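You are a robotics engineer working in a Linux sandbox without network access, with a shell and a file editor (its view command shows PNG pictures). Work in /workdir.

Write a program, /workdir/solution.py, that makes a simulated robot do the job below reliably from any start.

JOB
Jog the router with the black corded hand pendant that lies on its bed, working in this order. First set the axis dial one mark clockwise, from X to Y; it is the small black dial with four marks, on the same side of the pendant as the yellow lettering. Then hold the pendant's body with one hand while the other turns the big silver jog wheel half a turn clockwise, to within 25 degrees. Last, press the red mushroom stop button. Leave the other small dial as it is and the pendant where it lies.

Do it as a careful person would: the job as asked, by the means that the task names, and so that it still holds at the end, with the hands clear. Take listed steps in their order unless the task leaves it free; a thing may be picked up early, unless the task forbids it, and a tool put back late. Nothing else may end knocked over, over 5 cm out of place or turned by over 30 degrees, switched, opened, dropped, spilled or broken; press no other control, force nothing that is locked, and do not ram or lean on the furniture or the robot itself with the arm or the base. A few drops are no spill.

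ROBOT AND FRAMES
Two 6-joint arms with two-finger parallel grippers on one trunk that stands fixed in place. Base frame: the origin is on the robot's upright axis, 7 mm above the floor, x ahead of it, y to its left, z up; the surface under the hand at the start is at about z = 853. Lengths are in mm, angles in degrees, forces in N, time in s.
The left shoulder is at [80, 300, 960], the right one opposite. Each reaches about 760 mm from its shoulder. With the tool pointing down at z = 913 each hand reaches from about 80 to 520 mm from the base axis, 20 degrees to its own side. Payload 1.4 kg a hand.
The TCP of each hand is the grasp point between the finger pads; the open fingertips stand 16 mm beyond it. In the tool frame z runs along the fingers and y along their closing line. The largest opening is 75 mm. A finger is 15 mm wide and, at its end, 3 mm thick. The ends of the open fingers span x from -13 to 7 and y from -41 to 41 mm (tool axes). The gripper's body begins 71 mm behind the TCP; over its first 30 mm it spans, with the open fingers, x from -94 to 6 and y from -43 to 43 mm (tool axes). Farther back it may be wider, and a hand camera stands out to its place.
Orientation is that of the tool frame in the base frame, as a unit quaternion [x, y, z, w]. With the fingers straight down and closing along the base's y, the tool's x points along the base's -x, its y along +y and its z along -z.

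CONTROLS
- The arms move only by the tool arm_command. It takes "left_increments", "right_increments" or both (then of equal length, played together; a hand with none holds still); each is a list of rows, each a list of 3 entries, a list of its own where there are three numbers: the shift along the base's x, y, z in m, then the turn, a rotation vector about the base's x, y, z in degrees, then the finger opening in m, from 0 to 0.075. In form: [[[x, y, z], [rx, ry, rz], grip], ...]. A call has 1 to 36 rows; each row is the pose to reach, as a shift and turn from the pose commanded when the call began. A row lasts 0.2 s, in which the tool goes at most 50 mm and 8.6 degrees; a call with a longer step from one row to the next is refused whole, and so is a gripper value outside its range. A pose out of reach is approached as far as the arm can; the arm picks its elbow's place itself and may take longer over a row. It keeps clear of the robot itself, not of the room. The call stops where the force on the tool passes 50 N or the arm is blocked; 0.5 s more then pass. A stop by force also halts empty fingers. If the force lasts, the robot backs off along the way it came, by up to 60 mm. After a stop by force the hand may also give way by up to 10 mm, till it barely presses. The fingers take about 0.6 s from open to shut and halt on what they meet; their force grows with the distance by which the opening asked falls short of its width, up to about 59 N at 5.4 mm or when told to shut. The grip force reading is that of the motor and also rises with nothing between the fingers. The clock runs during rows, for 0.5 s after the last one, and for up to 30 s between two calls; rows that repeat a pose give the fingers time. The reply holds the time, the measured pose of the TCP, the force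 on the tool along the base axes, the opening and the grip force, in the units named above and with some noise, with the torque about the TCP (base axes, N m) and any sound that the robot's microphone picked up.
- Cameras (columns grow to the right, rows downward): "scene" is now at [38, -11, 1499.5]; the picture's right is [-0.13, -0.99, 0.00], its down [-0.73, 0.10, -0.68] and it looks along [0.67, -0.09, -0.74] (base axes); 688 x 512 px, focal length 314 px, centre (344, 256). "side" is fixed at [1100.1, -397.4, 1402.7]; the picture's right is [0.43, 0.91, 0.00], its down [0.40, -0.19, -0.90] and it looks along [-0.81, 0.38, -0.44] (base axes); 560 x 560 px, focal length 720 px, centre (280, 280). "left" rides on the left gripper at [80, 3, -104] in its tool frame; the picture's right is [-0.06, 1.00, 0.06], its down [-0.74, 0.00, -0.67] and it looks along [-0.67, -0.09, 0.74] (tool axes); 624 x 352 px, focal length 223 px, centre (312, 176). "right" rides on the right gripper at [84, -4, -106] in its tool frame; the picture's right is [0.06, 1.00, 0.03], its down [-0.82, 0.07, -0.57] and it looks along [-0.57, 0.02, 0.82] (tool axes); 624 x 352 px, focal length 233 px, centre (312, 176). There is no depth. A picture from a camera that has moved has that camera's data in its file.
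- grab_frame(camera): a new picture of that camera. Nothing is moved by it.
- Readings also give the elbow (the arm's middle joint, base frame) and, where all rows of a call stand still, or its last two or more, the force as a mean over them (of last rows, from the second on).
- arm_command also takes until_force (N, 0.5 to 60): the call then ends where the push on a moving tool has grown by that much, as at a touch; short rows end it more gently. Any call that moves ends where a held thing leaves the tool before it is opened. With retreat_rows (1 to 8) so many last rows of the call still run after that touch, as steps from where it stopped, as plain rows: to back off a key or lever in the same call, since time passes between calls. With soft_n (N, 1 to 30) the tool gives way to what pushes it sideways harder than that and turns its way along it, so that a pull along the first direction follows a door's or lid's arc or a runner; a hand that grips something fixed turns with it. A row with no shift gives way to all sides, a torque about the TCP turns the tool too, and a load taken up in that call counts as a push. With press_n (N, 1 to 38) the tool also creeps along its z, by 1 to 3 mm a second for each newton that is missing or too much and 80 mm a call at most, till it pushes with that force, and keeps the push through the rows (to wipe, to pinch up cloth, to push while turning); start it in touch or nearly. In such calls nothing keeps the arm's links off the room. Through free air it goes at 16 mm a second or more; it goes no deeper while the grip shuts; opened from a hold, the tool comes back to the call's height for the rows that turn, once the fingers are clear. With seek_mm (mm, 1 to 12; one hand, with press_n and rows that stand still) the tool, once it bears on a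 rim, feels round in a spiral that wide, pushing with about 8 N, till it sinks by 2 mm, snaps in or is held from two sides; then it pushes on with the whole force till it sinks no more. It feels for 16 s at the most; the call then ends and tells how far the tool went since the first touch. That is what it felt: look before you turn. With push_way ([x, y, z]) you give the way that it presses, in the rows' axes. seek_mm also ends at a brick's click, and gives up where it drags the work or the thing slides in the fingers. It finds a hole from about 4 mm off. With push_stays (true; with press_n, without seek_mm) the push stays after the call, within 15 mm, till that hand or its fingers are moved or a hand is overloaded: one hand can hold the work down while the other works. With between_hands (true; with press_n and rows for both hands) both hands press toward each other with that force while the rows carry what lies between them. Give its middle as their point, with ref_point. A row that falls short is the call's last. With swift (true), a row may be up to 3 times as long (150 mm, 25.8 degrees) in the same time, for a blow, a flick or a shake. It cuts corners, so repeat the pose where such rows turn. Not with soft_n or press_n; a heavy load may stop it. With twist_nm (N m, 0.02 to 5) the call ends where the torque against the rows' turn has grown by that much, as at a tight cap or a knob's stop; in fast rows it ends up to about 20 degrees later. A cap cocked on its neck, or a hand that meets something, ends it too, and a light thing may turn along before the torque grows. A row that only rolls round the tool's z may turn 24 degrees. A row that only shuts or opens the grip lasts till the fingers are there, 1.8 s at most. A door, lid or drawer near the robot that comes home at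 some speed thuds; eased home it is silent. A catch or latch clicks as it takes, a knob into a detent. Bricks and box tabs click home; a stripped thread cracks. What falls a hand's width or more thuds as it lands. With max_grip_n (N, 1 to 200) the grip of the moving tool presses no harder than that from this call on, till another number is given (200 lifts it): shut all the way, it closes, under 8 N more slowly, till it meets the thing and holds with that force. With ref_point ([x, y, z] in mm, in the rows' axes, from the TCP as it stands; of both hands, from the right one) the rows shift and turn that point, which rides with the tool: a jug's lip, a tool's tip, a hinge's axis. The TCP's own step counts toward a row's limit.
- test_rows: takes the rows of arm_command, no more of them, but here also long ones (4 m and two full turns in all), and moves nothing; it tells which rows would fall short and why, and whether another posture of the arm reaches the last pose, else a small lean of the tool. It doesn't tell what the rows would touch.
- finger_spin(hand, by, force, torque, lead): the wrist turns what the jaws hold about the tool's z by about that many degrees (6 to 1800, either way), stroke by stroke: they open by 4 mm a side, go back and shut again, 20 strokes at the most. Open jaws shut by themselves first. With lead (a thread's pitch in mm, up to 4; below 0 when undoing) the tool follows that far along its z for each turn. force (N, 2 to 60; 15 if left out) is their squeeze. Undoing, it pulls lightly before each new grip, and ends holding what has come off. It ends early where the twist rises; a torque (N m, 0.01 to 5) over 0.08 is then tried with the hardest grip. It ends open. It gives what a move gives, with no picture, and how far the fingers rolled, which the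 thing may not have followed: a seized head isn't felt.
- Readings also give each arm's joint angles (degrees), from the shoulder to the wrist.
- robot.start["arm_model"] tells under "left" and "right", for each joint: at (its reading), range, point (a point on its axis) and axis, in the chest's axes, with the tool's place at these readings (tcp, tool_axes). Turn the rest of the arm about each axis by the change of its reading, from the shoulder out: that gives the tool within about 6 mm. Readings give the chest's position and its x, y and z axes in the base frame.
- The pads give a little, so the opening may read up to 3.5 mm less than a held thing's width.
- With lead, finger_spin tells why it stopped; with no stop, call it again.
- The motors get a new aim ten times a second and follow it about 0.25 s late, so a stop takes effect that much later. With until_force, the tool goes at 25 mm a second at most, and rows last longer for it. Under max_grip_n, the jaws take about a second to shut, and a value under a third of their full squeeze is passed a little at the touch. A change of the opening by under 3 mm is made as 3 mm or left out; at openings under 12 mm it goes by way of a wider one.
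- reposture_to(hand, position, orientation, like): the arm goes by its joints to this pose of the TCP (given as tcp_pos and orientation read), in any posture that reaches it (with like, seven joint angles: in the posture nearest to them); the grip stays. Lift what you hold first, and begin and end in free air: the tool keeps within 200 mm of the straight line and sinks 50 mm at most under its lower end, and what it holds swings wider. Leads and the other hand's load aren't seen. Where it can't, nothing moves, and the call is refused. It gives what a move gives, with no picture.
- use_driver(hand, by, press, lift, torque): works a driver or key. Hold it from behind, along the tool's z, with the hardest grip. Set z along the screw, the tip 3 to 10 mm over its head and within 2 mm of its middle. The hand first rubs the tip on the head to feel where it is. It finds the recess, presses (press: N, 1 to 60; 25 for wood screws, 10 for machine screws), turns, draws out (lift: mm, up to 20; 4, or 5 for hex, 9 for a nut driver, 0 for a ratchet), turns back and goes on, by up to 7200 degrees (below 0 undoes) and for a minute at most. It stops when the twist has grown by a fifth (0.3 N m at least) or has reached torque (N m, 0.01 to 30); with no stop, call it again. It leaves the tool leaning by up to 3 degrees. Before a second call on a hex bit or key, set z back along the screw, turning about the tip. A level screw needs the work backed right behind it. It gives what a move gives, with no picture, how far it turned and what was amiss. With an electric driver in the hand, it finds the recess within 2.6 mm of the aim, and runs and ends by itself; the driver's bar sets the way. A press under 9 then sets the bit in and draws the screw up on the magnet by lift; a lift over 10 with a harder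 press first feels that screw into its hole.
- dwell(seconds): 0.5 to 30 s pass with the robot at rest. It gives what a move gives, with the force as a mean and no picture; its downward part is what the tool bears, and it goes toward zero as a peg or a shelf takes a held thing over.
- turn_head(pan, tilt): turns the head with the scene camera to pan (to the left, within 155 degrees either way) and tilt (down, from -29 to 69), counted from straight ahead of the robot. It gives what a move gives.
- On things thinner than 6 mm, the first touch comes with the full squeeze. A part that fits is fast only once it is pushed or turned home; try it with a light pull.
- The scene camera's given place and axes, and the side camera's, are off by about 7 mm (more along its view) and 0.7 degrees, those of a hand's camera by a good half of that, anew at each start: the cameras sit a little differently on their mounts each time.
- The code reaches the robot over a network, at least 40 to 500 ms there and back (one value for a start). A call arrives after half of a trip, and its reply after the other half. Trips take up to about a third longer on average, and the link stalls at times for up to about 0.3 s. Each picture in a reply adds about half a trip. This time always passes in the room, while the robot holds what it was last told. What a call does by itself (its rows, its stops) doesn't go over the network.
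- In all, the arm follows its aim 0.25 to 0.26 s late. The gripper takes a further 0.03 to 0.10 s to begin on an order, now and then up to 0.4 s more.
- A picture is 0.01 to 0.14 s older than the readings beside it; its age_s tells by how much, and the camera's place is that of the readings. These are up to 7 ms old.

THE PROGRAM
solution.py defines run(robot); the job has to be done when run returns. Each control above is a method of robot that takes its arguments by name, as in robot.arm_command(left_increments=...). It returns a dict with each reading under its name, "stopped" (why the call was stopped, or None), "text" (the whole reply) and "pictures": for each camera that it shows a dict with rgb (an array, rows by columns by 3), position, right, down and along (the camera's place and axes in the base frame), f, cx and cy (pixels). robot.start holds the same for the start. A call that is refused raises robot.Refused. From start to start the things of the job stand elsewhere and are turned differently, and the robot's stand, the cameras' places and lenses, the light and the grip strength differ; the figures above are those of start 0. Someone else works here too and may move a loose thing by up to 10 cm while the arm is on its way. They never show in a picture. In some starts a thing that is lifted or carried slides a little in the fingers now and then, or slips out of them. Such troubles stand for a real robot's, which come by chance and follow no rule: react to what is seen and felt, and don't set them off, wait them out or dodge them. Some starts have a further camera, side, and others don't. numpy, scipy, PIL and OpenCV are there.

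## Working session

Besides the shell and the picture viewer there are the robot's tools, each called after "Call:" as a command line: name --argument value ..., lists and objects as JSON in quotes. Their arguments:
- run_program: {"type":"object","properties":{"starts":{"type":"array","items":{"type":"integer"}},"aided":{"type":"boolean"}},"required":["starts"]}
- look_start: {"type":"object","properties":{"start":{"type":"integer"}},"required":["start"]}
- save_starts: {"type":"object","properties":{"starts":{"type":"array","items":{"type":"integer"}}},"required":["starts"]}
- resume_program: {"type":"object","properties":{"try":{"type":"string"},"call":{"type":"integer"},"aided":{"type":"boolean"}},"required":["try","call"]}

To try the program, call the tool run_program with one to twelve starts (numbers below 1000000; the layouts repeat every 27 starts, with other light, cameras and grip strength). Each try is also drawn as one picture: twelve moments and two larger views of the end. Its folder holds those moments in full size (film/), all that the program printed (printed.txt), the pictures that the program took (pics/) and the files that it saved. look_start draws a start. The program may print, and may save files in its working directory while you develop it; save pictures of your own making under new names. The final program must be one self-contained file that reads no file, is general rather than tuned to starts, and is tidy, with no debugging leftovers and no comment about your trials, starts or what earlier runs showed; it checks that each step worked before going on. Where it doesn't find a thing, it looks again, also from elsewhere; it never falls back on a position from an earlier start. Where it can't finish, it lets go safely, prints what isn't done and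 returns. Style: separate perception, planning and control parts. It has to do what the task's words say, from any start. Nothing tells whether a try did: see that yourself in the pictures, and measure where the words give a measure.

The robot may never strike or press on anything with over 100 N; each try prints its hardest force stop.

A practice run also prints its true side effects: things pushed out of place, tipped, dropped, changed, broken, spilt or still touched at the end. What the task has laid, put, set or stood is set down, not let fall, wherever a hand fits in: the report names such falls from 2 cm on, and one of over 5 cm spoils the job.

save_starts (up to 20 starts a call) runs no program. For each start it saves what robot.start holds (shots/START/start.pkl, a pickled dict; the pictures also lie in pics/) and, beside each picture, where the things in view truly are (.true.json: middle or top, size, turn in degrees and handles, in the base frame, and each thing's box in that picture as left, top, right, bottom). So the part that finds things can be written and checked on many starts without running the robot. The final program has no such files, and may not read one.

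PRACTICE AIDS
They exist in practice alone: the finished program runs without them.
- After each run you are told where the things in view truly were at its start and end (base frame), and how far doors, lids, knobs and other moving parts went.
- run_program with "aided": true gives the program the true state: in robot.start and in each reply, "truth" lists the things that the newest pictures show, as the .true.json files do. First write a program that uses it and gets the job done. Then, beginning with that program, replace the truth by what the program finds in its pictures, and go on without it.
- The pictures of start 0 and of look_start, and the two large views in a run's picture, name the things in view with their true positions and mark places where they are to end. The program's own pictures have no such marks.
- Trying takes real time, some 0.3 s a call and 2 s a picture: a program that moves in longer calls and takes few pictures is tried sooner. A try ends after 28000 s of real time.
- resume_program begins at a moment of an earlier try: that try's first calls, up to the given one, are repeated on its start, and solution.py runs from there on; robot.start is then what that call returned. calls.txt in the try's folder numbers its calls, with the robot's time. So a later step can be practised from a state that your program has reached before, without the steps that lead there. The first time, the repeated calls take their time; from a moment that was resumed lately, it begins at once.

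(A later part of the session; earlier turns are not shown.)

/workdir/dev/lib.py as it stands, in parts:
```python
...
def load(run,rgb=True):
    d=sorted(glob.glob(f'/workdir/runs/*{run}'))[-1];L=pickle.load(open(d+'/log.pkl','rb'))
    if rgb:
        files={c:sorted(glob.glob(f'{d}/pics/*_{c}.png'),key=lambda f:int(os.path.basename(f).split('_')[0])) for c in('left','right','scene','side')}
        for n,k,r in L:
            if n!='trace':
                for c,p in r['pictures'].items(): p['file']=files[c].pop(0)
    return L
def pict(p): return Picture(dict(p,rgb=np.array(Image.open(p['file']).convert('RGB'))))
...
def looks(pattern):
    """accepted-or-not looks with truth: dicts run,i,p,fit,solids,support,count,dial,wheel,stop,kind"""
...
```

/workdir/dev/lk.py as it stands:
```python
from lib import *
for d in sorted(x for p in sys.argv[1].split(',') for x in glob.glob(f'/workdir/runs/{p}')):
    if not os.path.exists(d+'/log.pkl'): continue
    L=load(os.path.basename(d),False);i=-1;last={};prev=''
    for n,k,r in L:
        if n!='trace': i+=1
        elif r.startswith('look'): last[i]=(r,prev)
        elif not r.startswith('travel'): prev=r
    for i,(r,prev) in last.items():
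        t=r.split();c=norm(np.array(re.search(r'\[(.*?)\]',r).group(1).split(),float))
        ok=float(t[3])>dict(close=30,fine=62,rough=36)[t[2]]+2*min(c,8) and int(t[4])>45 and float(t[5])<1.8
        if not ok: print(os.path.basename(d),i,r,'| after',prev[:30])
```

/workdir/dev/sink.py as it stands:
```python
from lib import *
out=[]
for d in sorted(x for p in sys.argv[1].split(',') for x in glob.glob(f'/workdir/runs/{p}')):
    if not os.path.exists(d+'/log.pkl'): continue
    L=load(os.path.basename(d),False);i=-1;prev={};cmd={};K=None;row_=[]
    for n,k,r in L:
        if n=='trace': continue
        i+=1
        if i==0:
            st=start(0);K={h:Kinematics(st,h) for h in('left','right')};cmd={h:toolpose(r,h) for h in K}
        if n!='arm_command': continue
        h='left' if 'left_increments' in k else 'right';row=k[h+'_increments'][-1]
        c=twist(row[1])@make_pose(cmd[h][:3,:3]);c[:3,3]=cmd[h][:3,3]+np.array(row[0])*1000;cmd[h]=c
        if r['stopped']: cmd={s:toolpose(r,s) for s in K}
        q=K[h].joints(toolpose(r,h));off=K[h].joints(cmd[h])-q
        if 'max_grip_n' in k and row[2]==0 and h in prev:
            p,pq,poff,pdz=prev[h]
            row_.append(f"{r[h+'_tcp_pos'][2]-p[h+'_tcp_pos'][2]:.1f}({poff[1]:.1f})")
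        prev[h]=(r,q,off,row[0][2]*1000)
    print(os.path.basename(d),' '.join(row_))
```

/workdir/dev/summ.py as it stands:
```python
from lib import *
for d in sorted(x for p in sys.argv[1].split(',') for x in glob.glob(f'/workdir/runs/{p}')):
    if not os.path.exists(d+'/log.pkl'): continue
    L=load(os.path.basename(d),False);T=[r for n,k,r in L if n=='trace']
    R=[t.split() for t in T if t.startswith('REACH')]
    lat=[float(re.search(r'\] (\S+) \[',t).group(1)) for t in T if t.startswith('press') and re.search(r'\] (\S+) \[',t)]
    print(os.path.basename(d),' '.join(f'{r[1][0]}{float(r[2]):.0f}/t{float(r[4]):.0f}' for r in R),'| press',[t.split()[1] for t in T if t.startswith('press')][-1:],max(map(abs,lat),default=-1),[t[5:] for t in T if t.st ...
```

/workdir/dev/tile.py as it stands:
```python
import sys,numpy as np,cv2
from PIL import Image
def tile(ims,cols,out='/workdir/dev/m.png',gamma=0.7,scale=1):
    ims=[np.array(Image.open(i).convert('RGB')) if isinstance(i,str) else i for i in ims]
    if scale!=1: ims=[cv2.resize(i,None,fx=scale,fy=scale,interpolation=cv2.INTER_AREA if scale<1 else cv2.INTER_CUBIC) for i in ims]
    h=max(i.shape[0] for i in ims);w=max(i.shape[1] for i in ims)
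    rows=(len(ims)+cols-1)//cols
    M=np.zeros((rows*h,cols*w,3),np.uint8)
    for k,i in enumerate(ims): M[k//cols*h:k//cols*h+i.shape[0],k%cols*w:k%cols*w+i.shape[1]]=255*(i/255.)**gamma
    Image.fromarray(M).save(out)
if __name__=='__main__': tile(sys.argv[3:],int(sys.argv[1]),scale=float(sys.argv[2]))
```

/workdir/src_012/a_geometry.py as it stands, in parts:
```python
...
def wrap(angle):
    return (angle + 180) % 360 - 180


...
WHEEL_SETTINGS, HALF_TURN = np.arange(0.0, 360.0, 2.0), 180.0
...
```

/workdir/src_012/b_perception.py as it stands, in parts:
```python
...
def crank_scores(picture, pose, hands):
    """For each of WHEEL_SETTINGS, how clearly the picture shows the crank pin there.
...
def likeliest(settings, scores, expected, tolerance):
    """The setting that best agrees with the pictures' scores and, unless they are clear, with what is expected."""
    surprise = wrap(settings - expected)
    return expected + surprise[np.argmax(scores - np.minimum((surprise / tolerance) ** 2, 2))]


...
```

Call:
run_program --starts '[51,78,49,57,55,46,1007,1018]' --aided true

```text
start 51: the program ran to its end; ended at 642 s after 436 calls; force stops 0; side effects: none; picture: runs/014_start51/film.png
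truly, at the start (base frame, mm): axis selector dial middle [667.0, 22.0, 909.0], turned to -15.0 degrees (shut -45.0, open 45.0); jog pendant middle [683.0, 30.0, 878.0], turned 56.0 degrees; jog wheel middle [728.0, -1.0, 908.0], turned to -0.0 degrees (shut 0.0, open 360.0); emergency stop button middle [640.0, 60.0, 917.0], slid to 0.0 (shut 0.0, open 4.0); pendant cord middle [742.0, 218.0, 809.0]; step selector dial middle [685.0, 49.0, 909.0], turned to -0.0 degrees (shut -35.0, open 35.0); brass setting block middle [809.0, 266.0, 869.0], turned -85.0 degrees
truly, at the end (base frame, mm): axis selector dial middle [665.0, 24.0, 909.0], turned to 15.0 degrees (shut -45.0, open 45.0); jog pendant middle [682.0, 33.0, 878.0], turned 56.0 degrees; jog wheel middle [728.0, 1.0, 908.0], turned to 177.9 degrees (shut 0.0, open 360.0); emergency stop button middle [638.0, 62.0, 913.0], slid to 4.5 (shut 0.0, open 4.0); step selector dial middle [684.0, 51.0, 909.0], turned to 0.0 degrees (shut -35.0, open 35.0); pendant cord middle [742.0, 219.0, 809.0]; brass setting block middle [809.0, 266.0, 869.0], turned -85.0 degrees
truly, parts that move: axis selector dial turns from -45 (shut) to 45 (open) degrees: -15 at the start, -15 to 16.5 on the way, 15 at the end; jog wheel turns from 0 (shut) to 360 (open) degrees: -0 at the start, -0 to 177.9 on the way, 177.9 at the end; emergency stop button slides from 0 (shut) to 4 (open) mm: 0 at the start, 0 to 4.5 on the way, 4.5 at the end; step selector dial turns from -35 (shut) to 35 (open) degrees: -0 at the start, -0 to -0 on the way, 0 at the end; wooden clamp knob turns from -180 (shut) to 1800 (open) degrees: -128 at the start, -128 to -128 on the way, -128 at the end; wooden clamp arm turns from 0 (shut) to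 80 (open) degrees: 0 at the start, 0 to 0 on the way, 0 at the end; secondary mouse button slides from 0 (shut) to 2 (open) mm: -0 at the start, -0 to -0 on the way, -0 at the end; spindle head slides from -70 (shut) to 75 (open) mm: -0 at the start, -0 to -0 on the way, -0 at the end
Setback: the right arm was stopped: stopped in row 3 (right hand): the held thing left the tool; the commanded pose is now the measured one
Done: axis dial at Y, wheel turned by 178 degrees, stop button pressed.

start 78: the program ran to its end; ended at 395 s after 303 calls; force stops 0; side effects: none; picture: runs/014_start78/film.png
truly, at the start (base frame, mm): axis selector dial middle [667.0, 22.0, 909.0], turned to -15.0 degrees (shut -45.0, open 45.0); jog pendant middle [683.0, 30.0, 878.0], turned 56.0 degrees; jog wheel middle [728.0, -1.0, 908.0], turned to -0.0 degrees (shut 0.0, open 360.0); emergency stop button middle [640.0, 60.0, 917.0], slid to 0.0 (shut 0.0, open 4.0); pendant cord middle [742.0, 218.0, 809.0]; step selector dial middle [685.0, 49.0, 909.0], turned to -0.0 degrees (shut -35.0, open 35.0); brass setting block middle [809.0, 266.0, 869.0], turned -85.0 degrees
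truly, at the end (base frame, mm): axis selector dial middle [667.0, 22.0, 909.0], turned to 14.9 degrees (shut -45.0, open 45.0); jog pendant middle [683.0, 31.0, 878.0], turned 56.0 degrees; jog wheel middle [729.0, 0.0, 908.0], turned to 169.5 degrees (shut 0.0, open 360.0); emergency stop button middle [640.0, 61.0, 913.0], slid to 4.5 (shut 0.0, open 4.0); step selector dial middle [685.0, 50.0, 909.0], turned to 0.0 degrees (shut -35.0, open 35.0); pendant cord middle [742.0, 218.0, 809.0]; brass setting block middle [809.0, 266.0, 869.0], turned -85.0 degrees
truly, parts that move: axis selector dial turns from -45 (shut) to 45 (open) degrees: -15 at the start, -15.1 to 16.6 on the way, 14.9 at the end; jog wheel turns from 0 (shut) to 360 (open) degrees: -0 at the start, -0 to 169.5 on the way, 169.5 at the end; emergency stop button slides from 0 (shut) to 4 (open) mm: 0 at the start, 0 to 4.5 on the way, 4.5 at the end; step selector dial turns from -35 (shut) to 35 (open) degrees: -0 at the start, -0 to -0 on the way, 0 at the end; wooden clamp knob turns from -180 (shut) to 1800 (open) degrees: -128 at the start, -128 to -128 on the way, -128 at the end; wooden clamp arm turns from 0 (shut) to 80 (open) degrees: 0 at the start, 0 to 0 on the way, 0 at the end; secondary mouse button slides from 0 (shut) to 2 (open) mm: -0 at the start, -0 to -0 on the way, -0 at the end; scroll wheel turns from 0 (shut) to 360 (open) degrees: 0 at the start, 0 to 0 on the way, 0 at the end
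Done: axis dial at Y, wheel turned by 174 degrees, stop button pressed.

start 49: the program ran to its end; ended at 265 s after 173 calls; force stops 0; side effects: none; picture: runs/014_start49/film.png
truly, at the start (base frame, mm): axis selector dial middle [673.0, -12.0, 912.0], turned to -15.0 degrees (shut -45.0, open 45.0); jog pendant middle [691.0, -17.0, 882.0], turned 11.0 degrees; jog wheel middle [701.0, -72.0, 912.0], turned to -0.0 degrees (shut 0.0, open 360.0); emergency stop button middle [682.0, 34.0, 921.0], slid to 0.0 (shut 0.0, open 4.0); pendant cord middle [674.0, 105.0, 839.0]; brass setting block middle [780.0, 191.0, 873.0], turned -90.0 degrees; step selector dial middle [706.0, -6.0, 912.0], turned to 0.0 degrees (shut -35.0, open 35.0)
truly, at the end (base frame, mm): axis selector dial middle [681.0, -6.0, 912.0], turned to 15.0 degrees (shut -45.0, open 45.0); jog pendant middle [699.0, -10.0, 882.0], turned 14.0 degrees; jog wheel middle [713.0, -64.0, 912.0], turned to 181.8 degrees (shut 0.0, open 360.0); emergency stop button middle [686.0, 41.0, 916.0], slid to 4.5 (shut 0.0, open 4.0); pendant cord middle [678.0, 111.0, 837.0]; brass setting block middle [780.0, 191.0, 873.0], turned -90.0 degrees; step selector dial middle [713.0, 3.0, 912.0], turned to -0.0 degrees (shut -35.0, open 35.0)
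truly, parts that move: axis selector dial turns from -45 (shut) to 45 (open) degrees: -15 at the start, -15.2 to 15.8 on the way, 15 at the end; jog wheel turns from 0 (shut) to 360 (open) degrees: -0 at the start, -0 to 181.8 on the way, 181.8 at the end; emergency stop button slides from 0 (shut) to 4 (open) mm: 0 at the start, 0 to 4.5 on the way, 4.5 at the end; step selector dial turns from -35 (shut) to 35 (open) degrees: 0 at the start, 0 to 0 on the way, -0 at the end; wooden clamp knob turns from -180 (shut) to 1800 (open) degrees: -128 at the start, -128 to -128 on the way, -128 at the end; secondary mouse button slides from 0 (shut) to 2 (open) mm: -0 at the start, -0 to -0 on the way, -0 at the end; wooden clamp arm turns from 0 (shut) to 80 (open) degrees: 0 at the start, 0 to 0 on the way, 0 at the end; scroll wheel turns from 0 (shut) to 360 (open) degrees: 0 at the start, 0 to 0 on the way, 0 at the end
Done: axis dial at Y, wheel turned by 178 degrees, stop button pressed.

start 57: the program ran to its end; ended at 254 s after 159 calls; force stops 0; side effects: none; picture: runs/014_start57/film.png
truly, at the start (base frame, mm): axis selector dial middle [650.0, -93.0, 901.0], turned to -15.0 degrees (shut -45.0, open 45.0); jog pendant middle [636.0, -105.0, 871.0], turned -113.0 degrees; jog wheel middle [585.0, -84.0, 901.0], turned to -0.0 degrees (shut 0.0, open 360.0); emergency stop button middle [684.0, -126.0, 910.0], slid to 0.0 (shut 0.0, open 4.0); pendant cord middle [642.0, 172.0, 787.0]; step selector dial middle [637.0, -124.0, 901.0], turned to 0.0 degrees (shut -35.0, open 35.0); seat slat middle [705.0, -612.0, 858.0], turned 2.0 degrees
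truly, at the end (base frame, mm): axis selector dial middle [650.0, -93.0, 901.0], turned to 15.0 degrees (shut -45.0, open 45.0); jog pendant middle [636.0, -105.0, 871.0], turned -112.0 degrees; jog wheel middle [585.0, -84.0, 901.0], turned to 181.5 degrees (shut 0.0, open 360.0); emergency stop button middle [685.0, -124.0, 906.0], slid to 4.5 (shut 0.0, open 4.0); step selector dial middle [638.0, -123.0, 901.0], turned to -0.0 degrees (shut -35.0, open 35.0); pendant cord middle [642.0, 171.0, 786.0]
truly, parts that move: axis selector dial turns from -45 (shut) to 45 (open) degrees: -15 at the start, -15.1 to 16.5 on the way, 15 at the end; jog wheel turns from 0 (shut) to 360 (open) degrees: -0 at the start, -0.1 to 181.5 on the way, 181.5 at the end; emergency stop button slides from 0 (shut) to 4 (open) mm: 0 at the start, 0 to 4.5 on the way, 4.5 at the end; step selector dial turns from -35 (shut) to 35 (open) degrees: 0 at the start, 0 to 0 on the way, -0 at the end; primary mouse button slides from 0 (shut) to 2 (open) mm: -0 at the start, -0 to -0 on the way, -0 at the end; scroll wheel turns from 0 (shut) to 360 (open) degrees: 0 at the start, 0 to 0 on the way, 0 at the end; secondary mouse button slides from 0 (shut) to 2 (open) mm: -0 at the start, -0 to -0 on the way, -0 at the end; wooden clamp knob turns from -180 (shut) to 1800 (open) degrees: -128 at the start, -128 to -128 on the way, -128 at the end
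Done: axis dial at Y, wheel turned by 182 degrees, stop button pressed.

start 55: the program ran to its end; ended at 431 s after 264 calls; force stops 0; side effects: none; picture: runs/014_start55/film.png
truly, at the start (base frame, mm): axis selector dial middle [649.0, 87.0, 908.0], turned to -15.0 degrees (shut -45.0, open 45.0); jog pendant middle [668.0, 88.0, 878.0], turned 29.0 degrees; jog wheel middle [695.0, 40.0, 908.0], turned to 0.0 degrees (shut 0.0, open 360.0); emergency stop button middle [642.0, 134.0, 917.0], slid to 0.0 (shut 0.0, open 4.0); pendant cord middle [661.0, 210.0, 822.0]; step selector dial middle [678.0, 104.0, 908.0], turned to 0.0 degrees (shut -35.0, open 35.0); brass setting block middle [801.0, 294.0, 870.0], turned -87.0 degrees
truly, at the end (base frame, mm): axis selector dial middle [648.0, 87.0, 908.0], turned to 15.0 degrees (shut -45.0, open 45.0); jog pendant middle [666.0, 88.0, 878.0], turned 31.0 degrees; jog wheel middle [695.0, 40.0, 908.0], turned to 180.3 degrees (shut 0.0, open 360.0); emergency stop button middle [639.0, 133.0, 913.0], slid to 4.5 (shut 0.0, open 4.0); pendant cord middle [661.0, 210.0, 822.0]; step selector dial middle [676.0, 104.0, 908.0], turned to 0.0 degrees (shut -35.0, open 35.0); brass setting block middle [801.0, 294.0, 870.0], turned -87.0 degrees
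truly, parts that move: axis selector dial turns from -45 (shut) to 45 (open) degrees: -15 at the start, -15 to 15 on the way, 15 at the end; jog wheel turns from 0 (shut) to 360 (open) degrees: 0 at the start, -0.1 to 180.3 on the way, 180.3 at the end; emergency stop button slides from 0 (shut) to 4 (open) mm: 0 at the start, 0 to 4.5 on the way, 4.5 at the end; step selector dial turns from -35 (shut) to 35 (open) degrees: 0 at the start, 0 to 0 on the way, 0 at the end; wooden clamp knob turns from -180 (shut) to 1800 (open) degrees: -128 at the start, -128 to -128 on the way, -128 at the end; primary mouse button slides from 0 (shut) to 2 (open) mm: -0 at the start, -0 to -0 on the way, -0 at the end; scroll wheel turns from 0 (shut) to 360 (open) degrees: 0 at the start, 0 to 0 on the way, 0 at the end; secondary mouse button slides from 0 (shut) to 2 (open) mm: -0 at the start, -0 to -0 on the way, -0 at the end
Done: axis dial at Y, wheel turned by 180 degrees, stop button pressed.

start 46: the program ran to its end; ended at 386 s after 289 calls; force stops 0; side effects: none; picture: runs/014_start46/film.png
truly, at the start (base frame, mm): axis selector dial middle [586.0, -55.0, 917.0], turned to -15.0 degrees (shut -45.0, open 45.0); jog pendant middle [597.0, -39.0, 887.0], turned 84.0 degrees; jog wheel middle [652.0, -45.0, 917.0], turned to -0.0 degrees (shut 0.0, open 360.0); emergency stop button middle [545.0, -33.0, 926.0], slid to 0.0 (shut 0.0, open 4.0); pendant cord middle [708.0, 172.0, 800.0]; step selector dial middle [590.0, -22.0, 917.0], turned to -0.0 degrees (shut -35.0, open 35.0); brass setting block middle [767.0, 175.0, 877.0], turned -91.0 degrees
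truly, at the end (base frame, mm): axis selector dial middle [588.0, -58.0, 917.0], turned to 15.0 degrees (shut -45.0, open 45.0); jog pendant middle [599.0, -42.0, 887.0], turned 84.0 degrees; jog wheel middle [654.0, -48.0, 917.0], turned to 183.4 degrees (shut 0.0, open 360.0); emergency stop button middle [546.0, -37.0, 921.0], slid to 4.5 (shut 0.0, open 4.0); step selector dial middle [592.0, -25.0, 917.0], turned to 0.0 degrees (shut -35.0, open 35.0); pendant cord middle [708.0, 172.0, 800.0]; brass setting block middle [767.0, 175.0, 877.0], turned -91.0 degrees
truly, parts that move: axis selector dial turns from -45 (shut) to 45 (open) degrees: -15 at the start, -15.9 to 16.3 on the way, 15 at the end; jog wheel turns from 0 (shut) to 360 (open) degrees: -0 at the start, -0 to 185.2 on the way, 183.4 at the end; emergency stop button slides from 0 (shut) to 4 (open) mm: 0 at the start, 0 to 4.5 on the way, 4.5 at the end; step selector dial turns from -35 (shut) to 35 (open) degrees: -0 at the start, -0 to -0 on the way, 0 at the end; wooden clamp knob turns from -180 (shut) to 1800 (open) degrees: -128 at the start, -128 to -127.9 on the way, -127.9 at the end; wooden clamp arm turns from 0 (shut) to 80 (open) degrees: 0 at the start, 0 to 0 on the way, 0 at the end; secondary mouse button slides from 0 (shut) to 2 (open) mm: -0 at the start, -0 to -0 on the way, -0 at the end; brush skirt slides from 0 (shut) to 30 (open) mm: -0 at the start, -0 to -0 on the way, -0 at the end
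Done: axis dial at Y, wheel turned by 182 degrees, stop button pressed.

start 1007: the program ran to its end; ended at 270 s after 183 calls; force stops 0; side effects: none; picture: runs/014_start1007/film.png
truly, at the start (base frame, mm): axis selector dial middle [534.0, 57.0, 899.0], turned to -15.0 degrees (shut -45.0, open 45.0); jog pendant middle [543.0, 73.0, 869.0], turned 89.0 degrees; jog wheel middle [598.0, 73.0, 899.0], turned to -0.0 degrees (shut 0.0, open 360.0); emergency stop button middle [490.0, 74.0, 908.0], slid to 0.0 (shut 0.0, open 4.0); step selector dial middle [534.0, 90.0, 899.0], turned to -0.0 degrees (shut -35.0, open 35.0); pendant cord middle [650.0, 308.0, 775.0]; brass setting block middle [734.0, 320.0, 860.0], turned -84.0 degrees; computer mouse middle [768.0, 68.0, 868.0], turned -61.0 degrees; wooden clamp knob middle [809.0, 170.0, 913.0], turned to -128.0 degrees (shut -180.0, open 1800.0)
truly, at the end (base frame, mm): axis selector dial middle [534.0, 58.0, 899.0], turned to 15.0 degrees (shut -45.0, open 45.0); jog pendant middle [542.0, 74.0, 869.0], turned 89.0 degrees; jog wheel middle [598.0, 73.0, 899.0], turned to 180.1 degrees (shut 0.0, open 360.0); emergency stop button middle [490.0, 75.0, 903.0], slid to 4.5 (shut 0.0, open 4.0); step selector dial middle [534.0, 91.0, 899.0], turned to -0.0 degrees (shut -35.0, open 35.0); pendant cord middle [650.0, 308.0, 775.0]; brass setting block middle [734.0, 320.0, 860.0], turned -84.0 degrees; wooden clamp knob middle [809.0, 170.0, 913.0], turned to -128.0 degrees (shut -180.0, open 1800.0)
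truly, parts that move: axis selector dial turns from -45 (shut) to 45 (open) degrees: -15 at the start, -15.2 to 16.1 on the way, 15 at the end; jog wheel turns from 0 (shut) to 360 (open) degrees: -0 at the start, -0.2 to 180.1 on the way, 180.1 at the end; emergency stop button slides from 0 (shut) to 4 (open) mm: 0 at the start, 0 to 4.5 on the way, 4.5 at the end; step selector dial turns from -35 (shut) to 35 (open) degrees: -0 at the start, -0 to -0 on the way, -0 at the end; wooden clamp knob turns from -180 (shut) to 1800 (open) degrees: -128 at the start, -128 to -128 on the way, -128 at the end; secondary mouse button slides from 0 (shut) to 2 (open) mm: -0 at the start, -0 to -0 on the way, -0 at the end; wooden clamp arm turns from 0 (shut) to 80 (open) degrees: 0 at the start, 0 to 0 on the way, 0 at the end; spindle head slides from -70 (shut) to 75 (open) mm: -0 at the start, -0 to -0 on the way, -0 at the end
Done: axis dial at Y, wheel turned by 182 degrees, stop button pressed.

start 1018: the program ran to its end; ended at 348 s after 197 calls; force stops 0; side effects: none; picture: runs/014_start1018/film.png
truly, at the start (base frame, mm): axis selector dial middle [586.0, -55.0, 917.0], turned to -15.0 degrees (shut -45.0, open 45.0); jog pendant middle [597.0, -39.0, 887.0], turned 84.0 degrees; jog wheel middle [652.0, -45.0, 917.0], turned to -0.0 degrees (shut 0.0, open 360.0); emergency stop button middle [545.0, -33.0, 926.0], slid to 0.0 (shut 0.0, open 4.0); pendant cord middle [708.0, 172.0, 800.0]; step selector dial middle [590.0, -22.0, 917.0], turned to -0.0 degrees (shut -35.0, open 35.0); brass setting block middle [767.0, 175.0, 877.0], turned -91.0 degrees
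truly, at the end (base frame, mm): axis selector dial middle [589.0, -55.0, 917.0], turned to 15.0 degrees (shut -45.0, open 45.0); jog pendant middle [600.0, -40.0, 887.0], turned 83.0 degrees; jog wheel middle [655.0, -46.0, 917.0], turned to 183.9 degrees (shut 0.0, open 360.0); emergency stop button middle [548.0, -33.0, 921.0], slid to 4.5 (shut 0.0, open 4.0); step selector dial middle [593.0, -22.0, 917.0], turned to 0.0 degrees (shut -35.0, open 35.0); pendant cord middle [709.0, 172.0, 800.0]; brass setting block middle [767.0, 175.0, 877.0], turned -91.0 degrees
truly, parts that move: axis selector dial turns from -45 (shut) to 45 (open) degrees: -15 at the start, -15 to 15 on the way, 15 at the end; jog wheel turns from 0 (shut) to 360 (open) degrees: -0 at the start, -0 to 183.9 on the way, 183.9 at the end; emergency stop button slides from 0 (shut) to 4 (open) mm: 0 at the start, 0 to 4.5 on the way, 4.5 at the end; step selector dial turns from -35 (shut) to 35 (open) degrees: -0 at the start, -0 to -0 on the way, 0 at the end; wooden clamp knob turns from -180 (shut) to 1800 (open) degrees: -128 at the start, -128 to -127.8 on the way, -127.8 at the end; wooden clamp arm turns from 0 (shut) to 80 (open) degrees: 0 at the start, 0 to 0 on the way, 0 at the end; brush skirt slides from 0 (shut) to 30 (open) mm: -0 at the start, -0 to -0 on the way, -0 at the end; spindle head slides from -70 (shut) to 75 (open) mm: -0 at the start, -0 to -0 on the way, -0 at the end
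Done: axis dial at Y, wheel turned by 180 degrees, stop button pressed.
```

```bash
cd /workdir/dev && python3 summ.py '014*'; python3 sink.py '014*'; python3 lk.py '014*' | cut -c1-150; python3 - <<'E'
from lib import *
L=load('014_start1018',False);kn=None;mx=0
for n,k,r in L:
    if n=='trace': continue
    for t in r.get('truth',[]):
        if t['name']=='wooden clamp knob' and (kn is None or kn['now']!=t['now']): kn=t;print(r.get('t'),t['centre'],t['now'])
    if 'left_tcp_pos' in r: mx=max(mx,r['left_tcp_pos'][0],r['right_tcp_pos'][0])
print(mx)
E
ls ../runs/014_start1018/film | head -20
```

```text
014_start1007 l7/t36 r72/t56 l46/t48 l0/t20 | press ['6'] 0.5 ['77.3 64.0'] | W ['0 0', '182 182'] S 0
014_start1018 r7/t45 l9/t49 r46/t60 r0/t40 | press ['20'] 1.0 ['88.9 73.3'] | W ['0 0', '180 182'] S 0
014_start46 r7/t45 l72/t56 r46/t60 r0/t40 | press ['12'] 2.0 ['88.4 72.0'] | W ['0 2', '182 182'] S 0
014_start49 r19/t64 l9/t51 r46/t66 l0/t64 | press ['12'] 1.5 ['80.4 64.0'] | W ['2 4', '180 186'] S 0
014_start51 r19/t64 l72/t48 r46/t70 r46/t70 r46/t68 r46/t68 r46/t68 l72/t48 r46/t70 l0/t52 | press ['6'] 1.5 ['91.5 75.0'] | W ['-2 340', '-2 350', '44 54', '92 94', '150 158', '152 158', '176 176'] S 1
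014_start55 l7/t54 l72/t48 r46/t66 r46/t68 l0/t44 | press ['6'] 2.3 ['80.8 63.8'] | W ['0 8', '92 92', '180 182'] S 0
014_start57 r7/t42 r0/t48 l46/t62 r0/t56 | press ['3'] 0.0 ['80.1 67.4'] | W ['-2 358', '180 180'] S 0
014_start78 r19/t64 l72/t48 r46/t68 r46/t70 r46/t68 r46/t70 l0/t52 | press ['9'] 2.1 ['89.8 67.5'] | W ['-4 350', '-6 354', '72 72', '100 98', '170 168'] S 0
014_start1007 -0.5(0.2) -0.2(-0.4) -0.1(-0.4) 0.5(-0.1) -0.2(-0.3) -0.1(-0.7) 0.0(-0.2) 1.6(-0.1) 0.5(-0.4)
014_start1018 0.7(0.1) 0.1(-0.2) -1.0(0.1) -1.3(0.1) -2.4(0.2) -2.3(0.1) -0.1(0.3) -0.5(0.2) -0.1(0.3) -0.5(0.2) 0.1(0.3) -0.3(0.0)
014_start46 1.1(-0.3) -0.2(0.2) 0.3(0.1) 1.6(-0.0) 3.2(0.1) -2.9(0.2) -0.2(0.4) 2.8(0.2) 4.0(-0.5) -2.9(-0.1) -0.5(-0.3) 4.0(0.2) 0.3(0.4) -2.6(-0.2) -3.6(0.1)
014_start49 0.3(-0.2) 0.5(0.0) 0.1(-0.3) -0.1(0.2) 0.2(0.1) -1.8(0.4) 0.4(0.2)
014_start51 -0.2(0.2) -0.4(0.3) -6.3(-0.0) 2.3(-0.3) 3.4(-0.2) -0.9(0.1) -0.2(-0.5) -4.8(-0.2) 1.5(-0.3) -7.5(-0.1) -0.1(1.4) 6.2(0.0) -3.7(0.4) 1.4(-0.1) -0.7(-0.3) -2.0(-1.0) -1.9(0.3) 0.1(-0.2) -0.3(0.1) 8.8(-0.4)
014_start55 0.2(0.3) -0.2(0.2) -0.4(-0.1) -2.7(-0.1) -0.9(0.1) -0.6(-0.1) -0.2(-0.0) -2.7(-0.4) -1.5(-0.1) -2.0(-0.1) -1.5(-0.3) -0.1(-0.2) -0.2(-0.0) -2.4(-0.2)
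014_start57 -0.9(0.7) -0.1(0.1) 0.0(0.3) 0.0(-0.0) 0.6(-0.1) -0.5(-0.1)
014_start78 -1.1(0.5) 0.0(0.6) 8.4(-0.2) -1.1(-0.7) 0.1(0.7) -2.2(0.8) 5.1(0.2) -1.8(-0.6) -0.9(0.1) -6.8(0.6) -6.2(2.4) -0.4(0.2) 0.7(-0.7) -13.4(3.2)
014_start49 19 look right rough 45.5 131 0.4 [-6.3 -3.3 -1.2] [-0.5 -2.3 -0.4] | after REACH right 19.0 2.0 64.0 [24.
014_start78 8 look right rough 87.7 154 1.8 [-5.5 26.1 1.2] [0.7 -1.7 0.6] | after VIEW 0.1 0.0 40.0 24.0 1.5 [0.
9.8 [821.0, 16.0, 931.0] -128.0
170.7 [821.0, 16.0, 931.0] -127.9
259.0 [821.0, 16.0, 931.0] -127.8
657.6
00_0s.png
01_23s.png
02_55s.png
03_74s.png
04_96s.png
05_114s.png
06_145s.png
07_173s.png
08_207s.png
09_246s.png
10_304s.png
11_348s.png
```

View /workdir/runs/014_start1018/film.png

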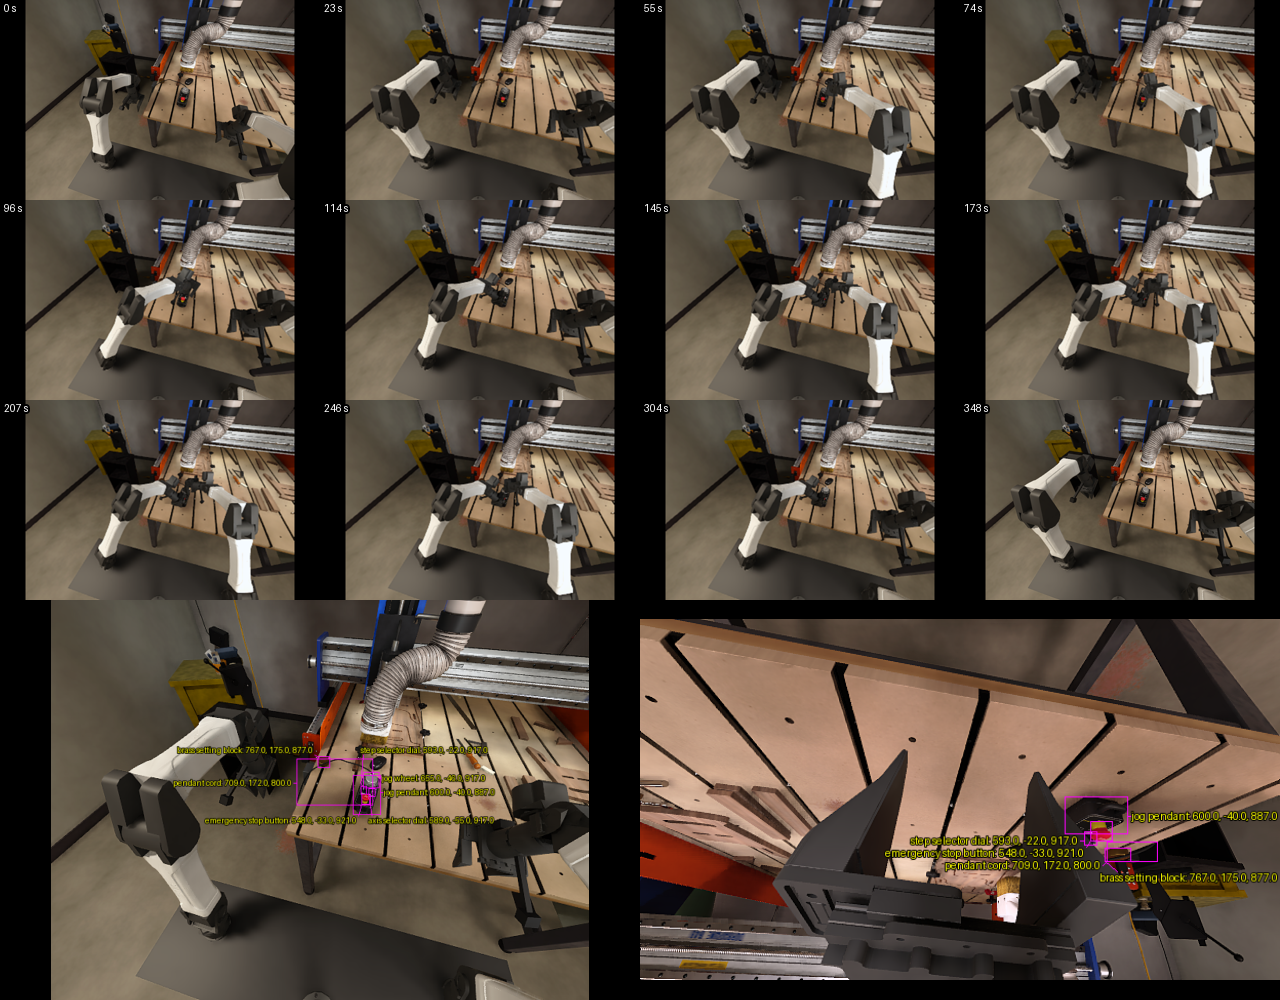

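```bash
cd /workdir/dev && cat > t8.py <<'E'
from lib import *
from collections import defaultdict
D=defaultdict(list)
for l in looks(sys.argv[1]): D[l['run']].append(l)
for run,Ls in D.items():
    S=[crank_scores(pict(l['p']),l['fit'],l['solids']) for l in Ls[:4]]
    f=lambda s:int(wrap(WHEEL_SETTINGS[s.argmax()])) if s.any() else None
    print(run,[f(s) for s in S],'dial2',f(S[2]+S[3]),'all4',f(sum(S)),'prior',likeliest(WHEEL_SETTINGS,S[2]+S[3],0,10),likeliest(WHEEL_SETTINGS,sum(S),0,10))
E
python3 t8.py '011*,012*,013*,014*'
```

```text
011_start1 [-4, 24, 104, -18] dial2 6 all4 4 prior 4.0 4.0
011_start10 [2, None, 6, None] dial2 6 all4 6 prior 4.0 4.0
011_start24 [0, 0, 4, 2] dial2 2 all4 0 prior 2.0 0.0
011_start7 [-6, -4, 0, 2] dial2 0 all4 2 prior 0.0 2.0
011_start8 [-130, 2, -2, 4] dial2 -2 all4 2 prior -2.0 2.0
012_start11 [10, 4, 10, 8] dial2 12 all4 10 prior 4.0 4.0
012_start12 [2, None, 2, 6] dial2 2 all4 2 prior 2.0 2.0
012_start13 [-4, -2, 2, -2] dial2 2 all4 -2 prior 2.0 -2.0
012_start14 [4, 6, -2, -4] dial2 0 all4 0 prior 0.0 0.0
012_start15 [-44, -2, -2, -2] dial2 -2 all4 -2 prior -2.0 -2.0
012_start2 [2, 4, 2, 12] dial2 2 all4 2 prior 2.0 2.0
012_start4 [0, 12, 4, 6] dial2 4 all4 4 prior 4.0 4.0
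012_start5 [-8, 2, 4, 2] dial2 4 all4 2 prior 2.0 2.0
012_start6 [0, -12, None, 6] dial2 6 all4 -2 prior -2.0 0.0
012_start9 [-2, 30, -4, 4] dial2 0 all4 0 prior 0.0 0.0
013_start12 [-2, None, 0, 0] dial2 0 all4 0 prior 0.0 0.0
013_start14 [0, -8, 2, 0] dial2 0 all4 0 prior 0.0 0.0
013_start16 [4, 4, 6, 4] dial2 4 all4 4 prior 4.0 4.0
013_start17 [0, -2, 2, -2] dial2 -2 all4 -2 prior -2.0 -2.0
013_start18 [-6, -6, 4, 0] dial2 0 all4 0 prior 0.0 0.0
013_start19 [2, 12, 2, 0] dial2 0 all4 2 prior 0.0 2.0
013_start20 [4, -2, 2, 4] dial2 0 all4 0 prior 0.0 0.0
013_start21 [0, 4, 2, -2] dial2 0 all4 0 prior 0.0 0.0
013_start23 [4, 2, 2, 8] dial2 8 all4 4 prior 2.0 2.0
013_start25 [12, -4, -4, 2] dial2 -4 all4 -2 prior 2.0 -2.0
013_start26 [None, -4, 4, -4] dial2 2 all4 -4 prior 2.0 -2.0
013_start5 [8, 2, 0, 4] dial2 2 all4 2 prior 0.0 0.0
014_start1007 [-4, 8, -2, 2] dial2 0 all4 0 prior 0.0 0.0
014_start1018 [0, -2, 0, 2] dial2 -2 all4 -2 prior 0.0 -2.0
014_start46 [4, 4, 4, 0] dial2 4 all4 4 prior 0.0 0.0
014_start49 [4, -30, 94, 24] dial2 30 all4 8 prior -4.0 6.0
014_start51 [8, 4, 2, -4] dial2 2 all4 2 prior 2.0 2.0
014_start55 [4, 32, 106, -16] dial2 0 all4 4 prior 0.0 0.0
014_start57 [4, 0, 4, 2] dial2 2 all4 2 prior 2.0 2.0
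014_start78 [2, 62, 4, 2] dial2 2 all4 2 prior 2.0 2.0
```

```bash
cd /workdir/dev && python3 - <<'E'
from lib import *
out=[]
for d in sorted(x for p in '011*,012*,013*,014*'.split(',') for x in glob.glob(f'/workdir/runs/{p}')):
    L=load(os.path.basename(d),False);T=[r.split() for n,k,r in L if n=='trace' and r.startswith('DIAL')]
    out.append(os.path.basename(d)[9:]+':'+','.join(f'{float(t[2]):.0f}/{float(t[4]):.0f}({float(t[3]):.0f})' for t in T[1::2]))
print('  '.join(out))
E
```

```text
1:-13/-13(9),21/19(10)  10:-15/-15(9),17/17(8)  24:-15/-15(17),15/15(11)  7:-21/-13(8),17/17(8)  8:-17/-17(14),17/17(15)  11:-11/-11(12),19/15(8)  12:-15/-15(20),17/17(13)  13:-21/-19(11),13/13(12)  14:-13/-13(12),19/17(10)  15:-17/-15(6),15/15(7)  2:-15/-15(12),21/19(11)  4:-15/-15(12),21/21(10)  5:-13/-15(9),17/17(10)  6:-15/-15(6),17/17(7)  9:-13/-13(16),17/17(14)  12:-15/-15(18),19/19(13)  14:-13/-13(12),15/15(10)  16:-11/-15(13),17/17(12)  17:-13/-15(9),19/17(9)  18:-13/-13(5),21/15(5)  19:-13/-13(6),17/17(9)  20:-13/-13(16),15/15(11)  21:-15/-15(17),15/15(13)  23:-9/-11(10),19/17(7)  25:-25/-13(5),15/15(9)  26:-17/-15(4),13/13(4)  5:-15/-15(9),19/17(10)  1007:-15/-15(15),19/19(12)  1018:-13/-13(10),17/17(9)  46:-13/-15(12),21/19(12)  49:-11/-15(9),21/19(8)  51:-13/-15(17),17/17(13)  55:-13/-13(11),19/19(10)  57:-15/-15(9),15/15(10)  78:-15/-15(18),19/15(12)
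```

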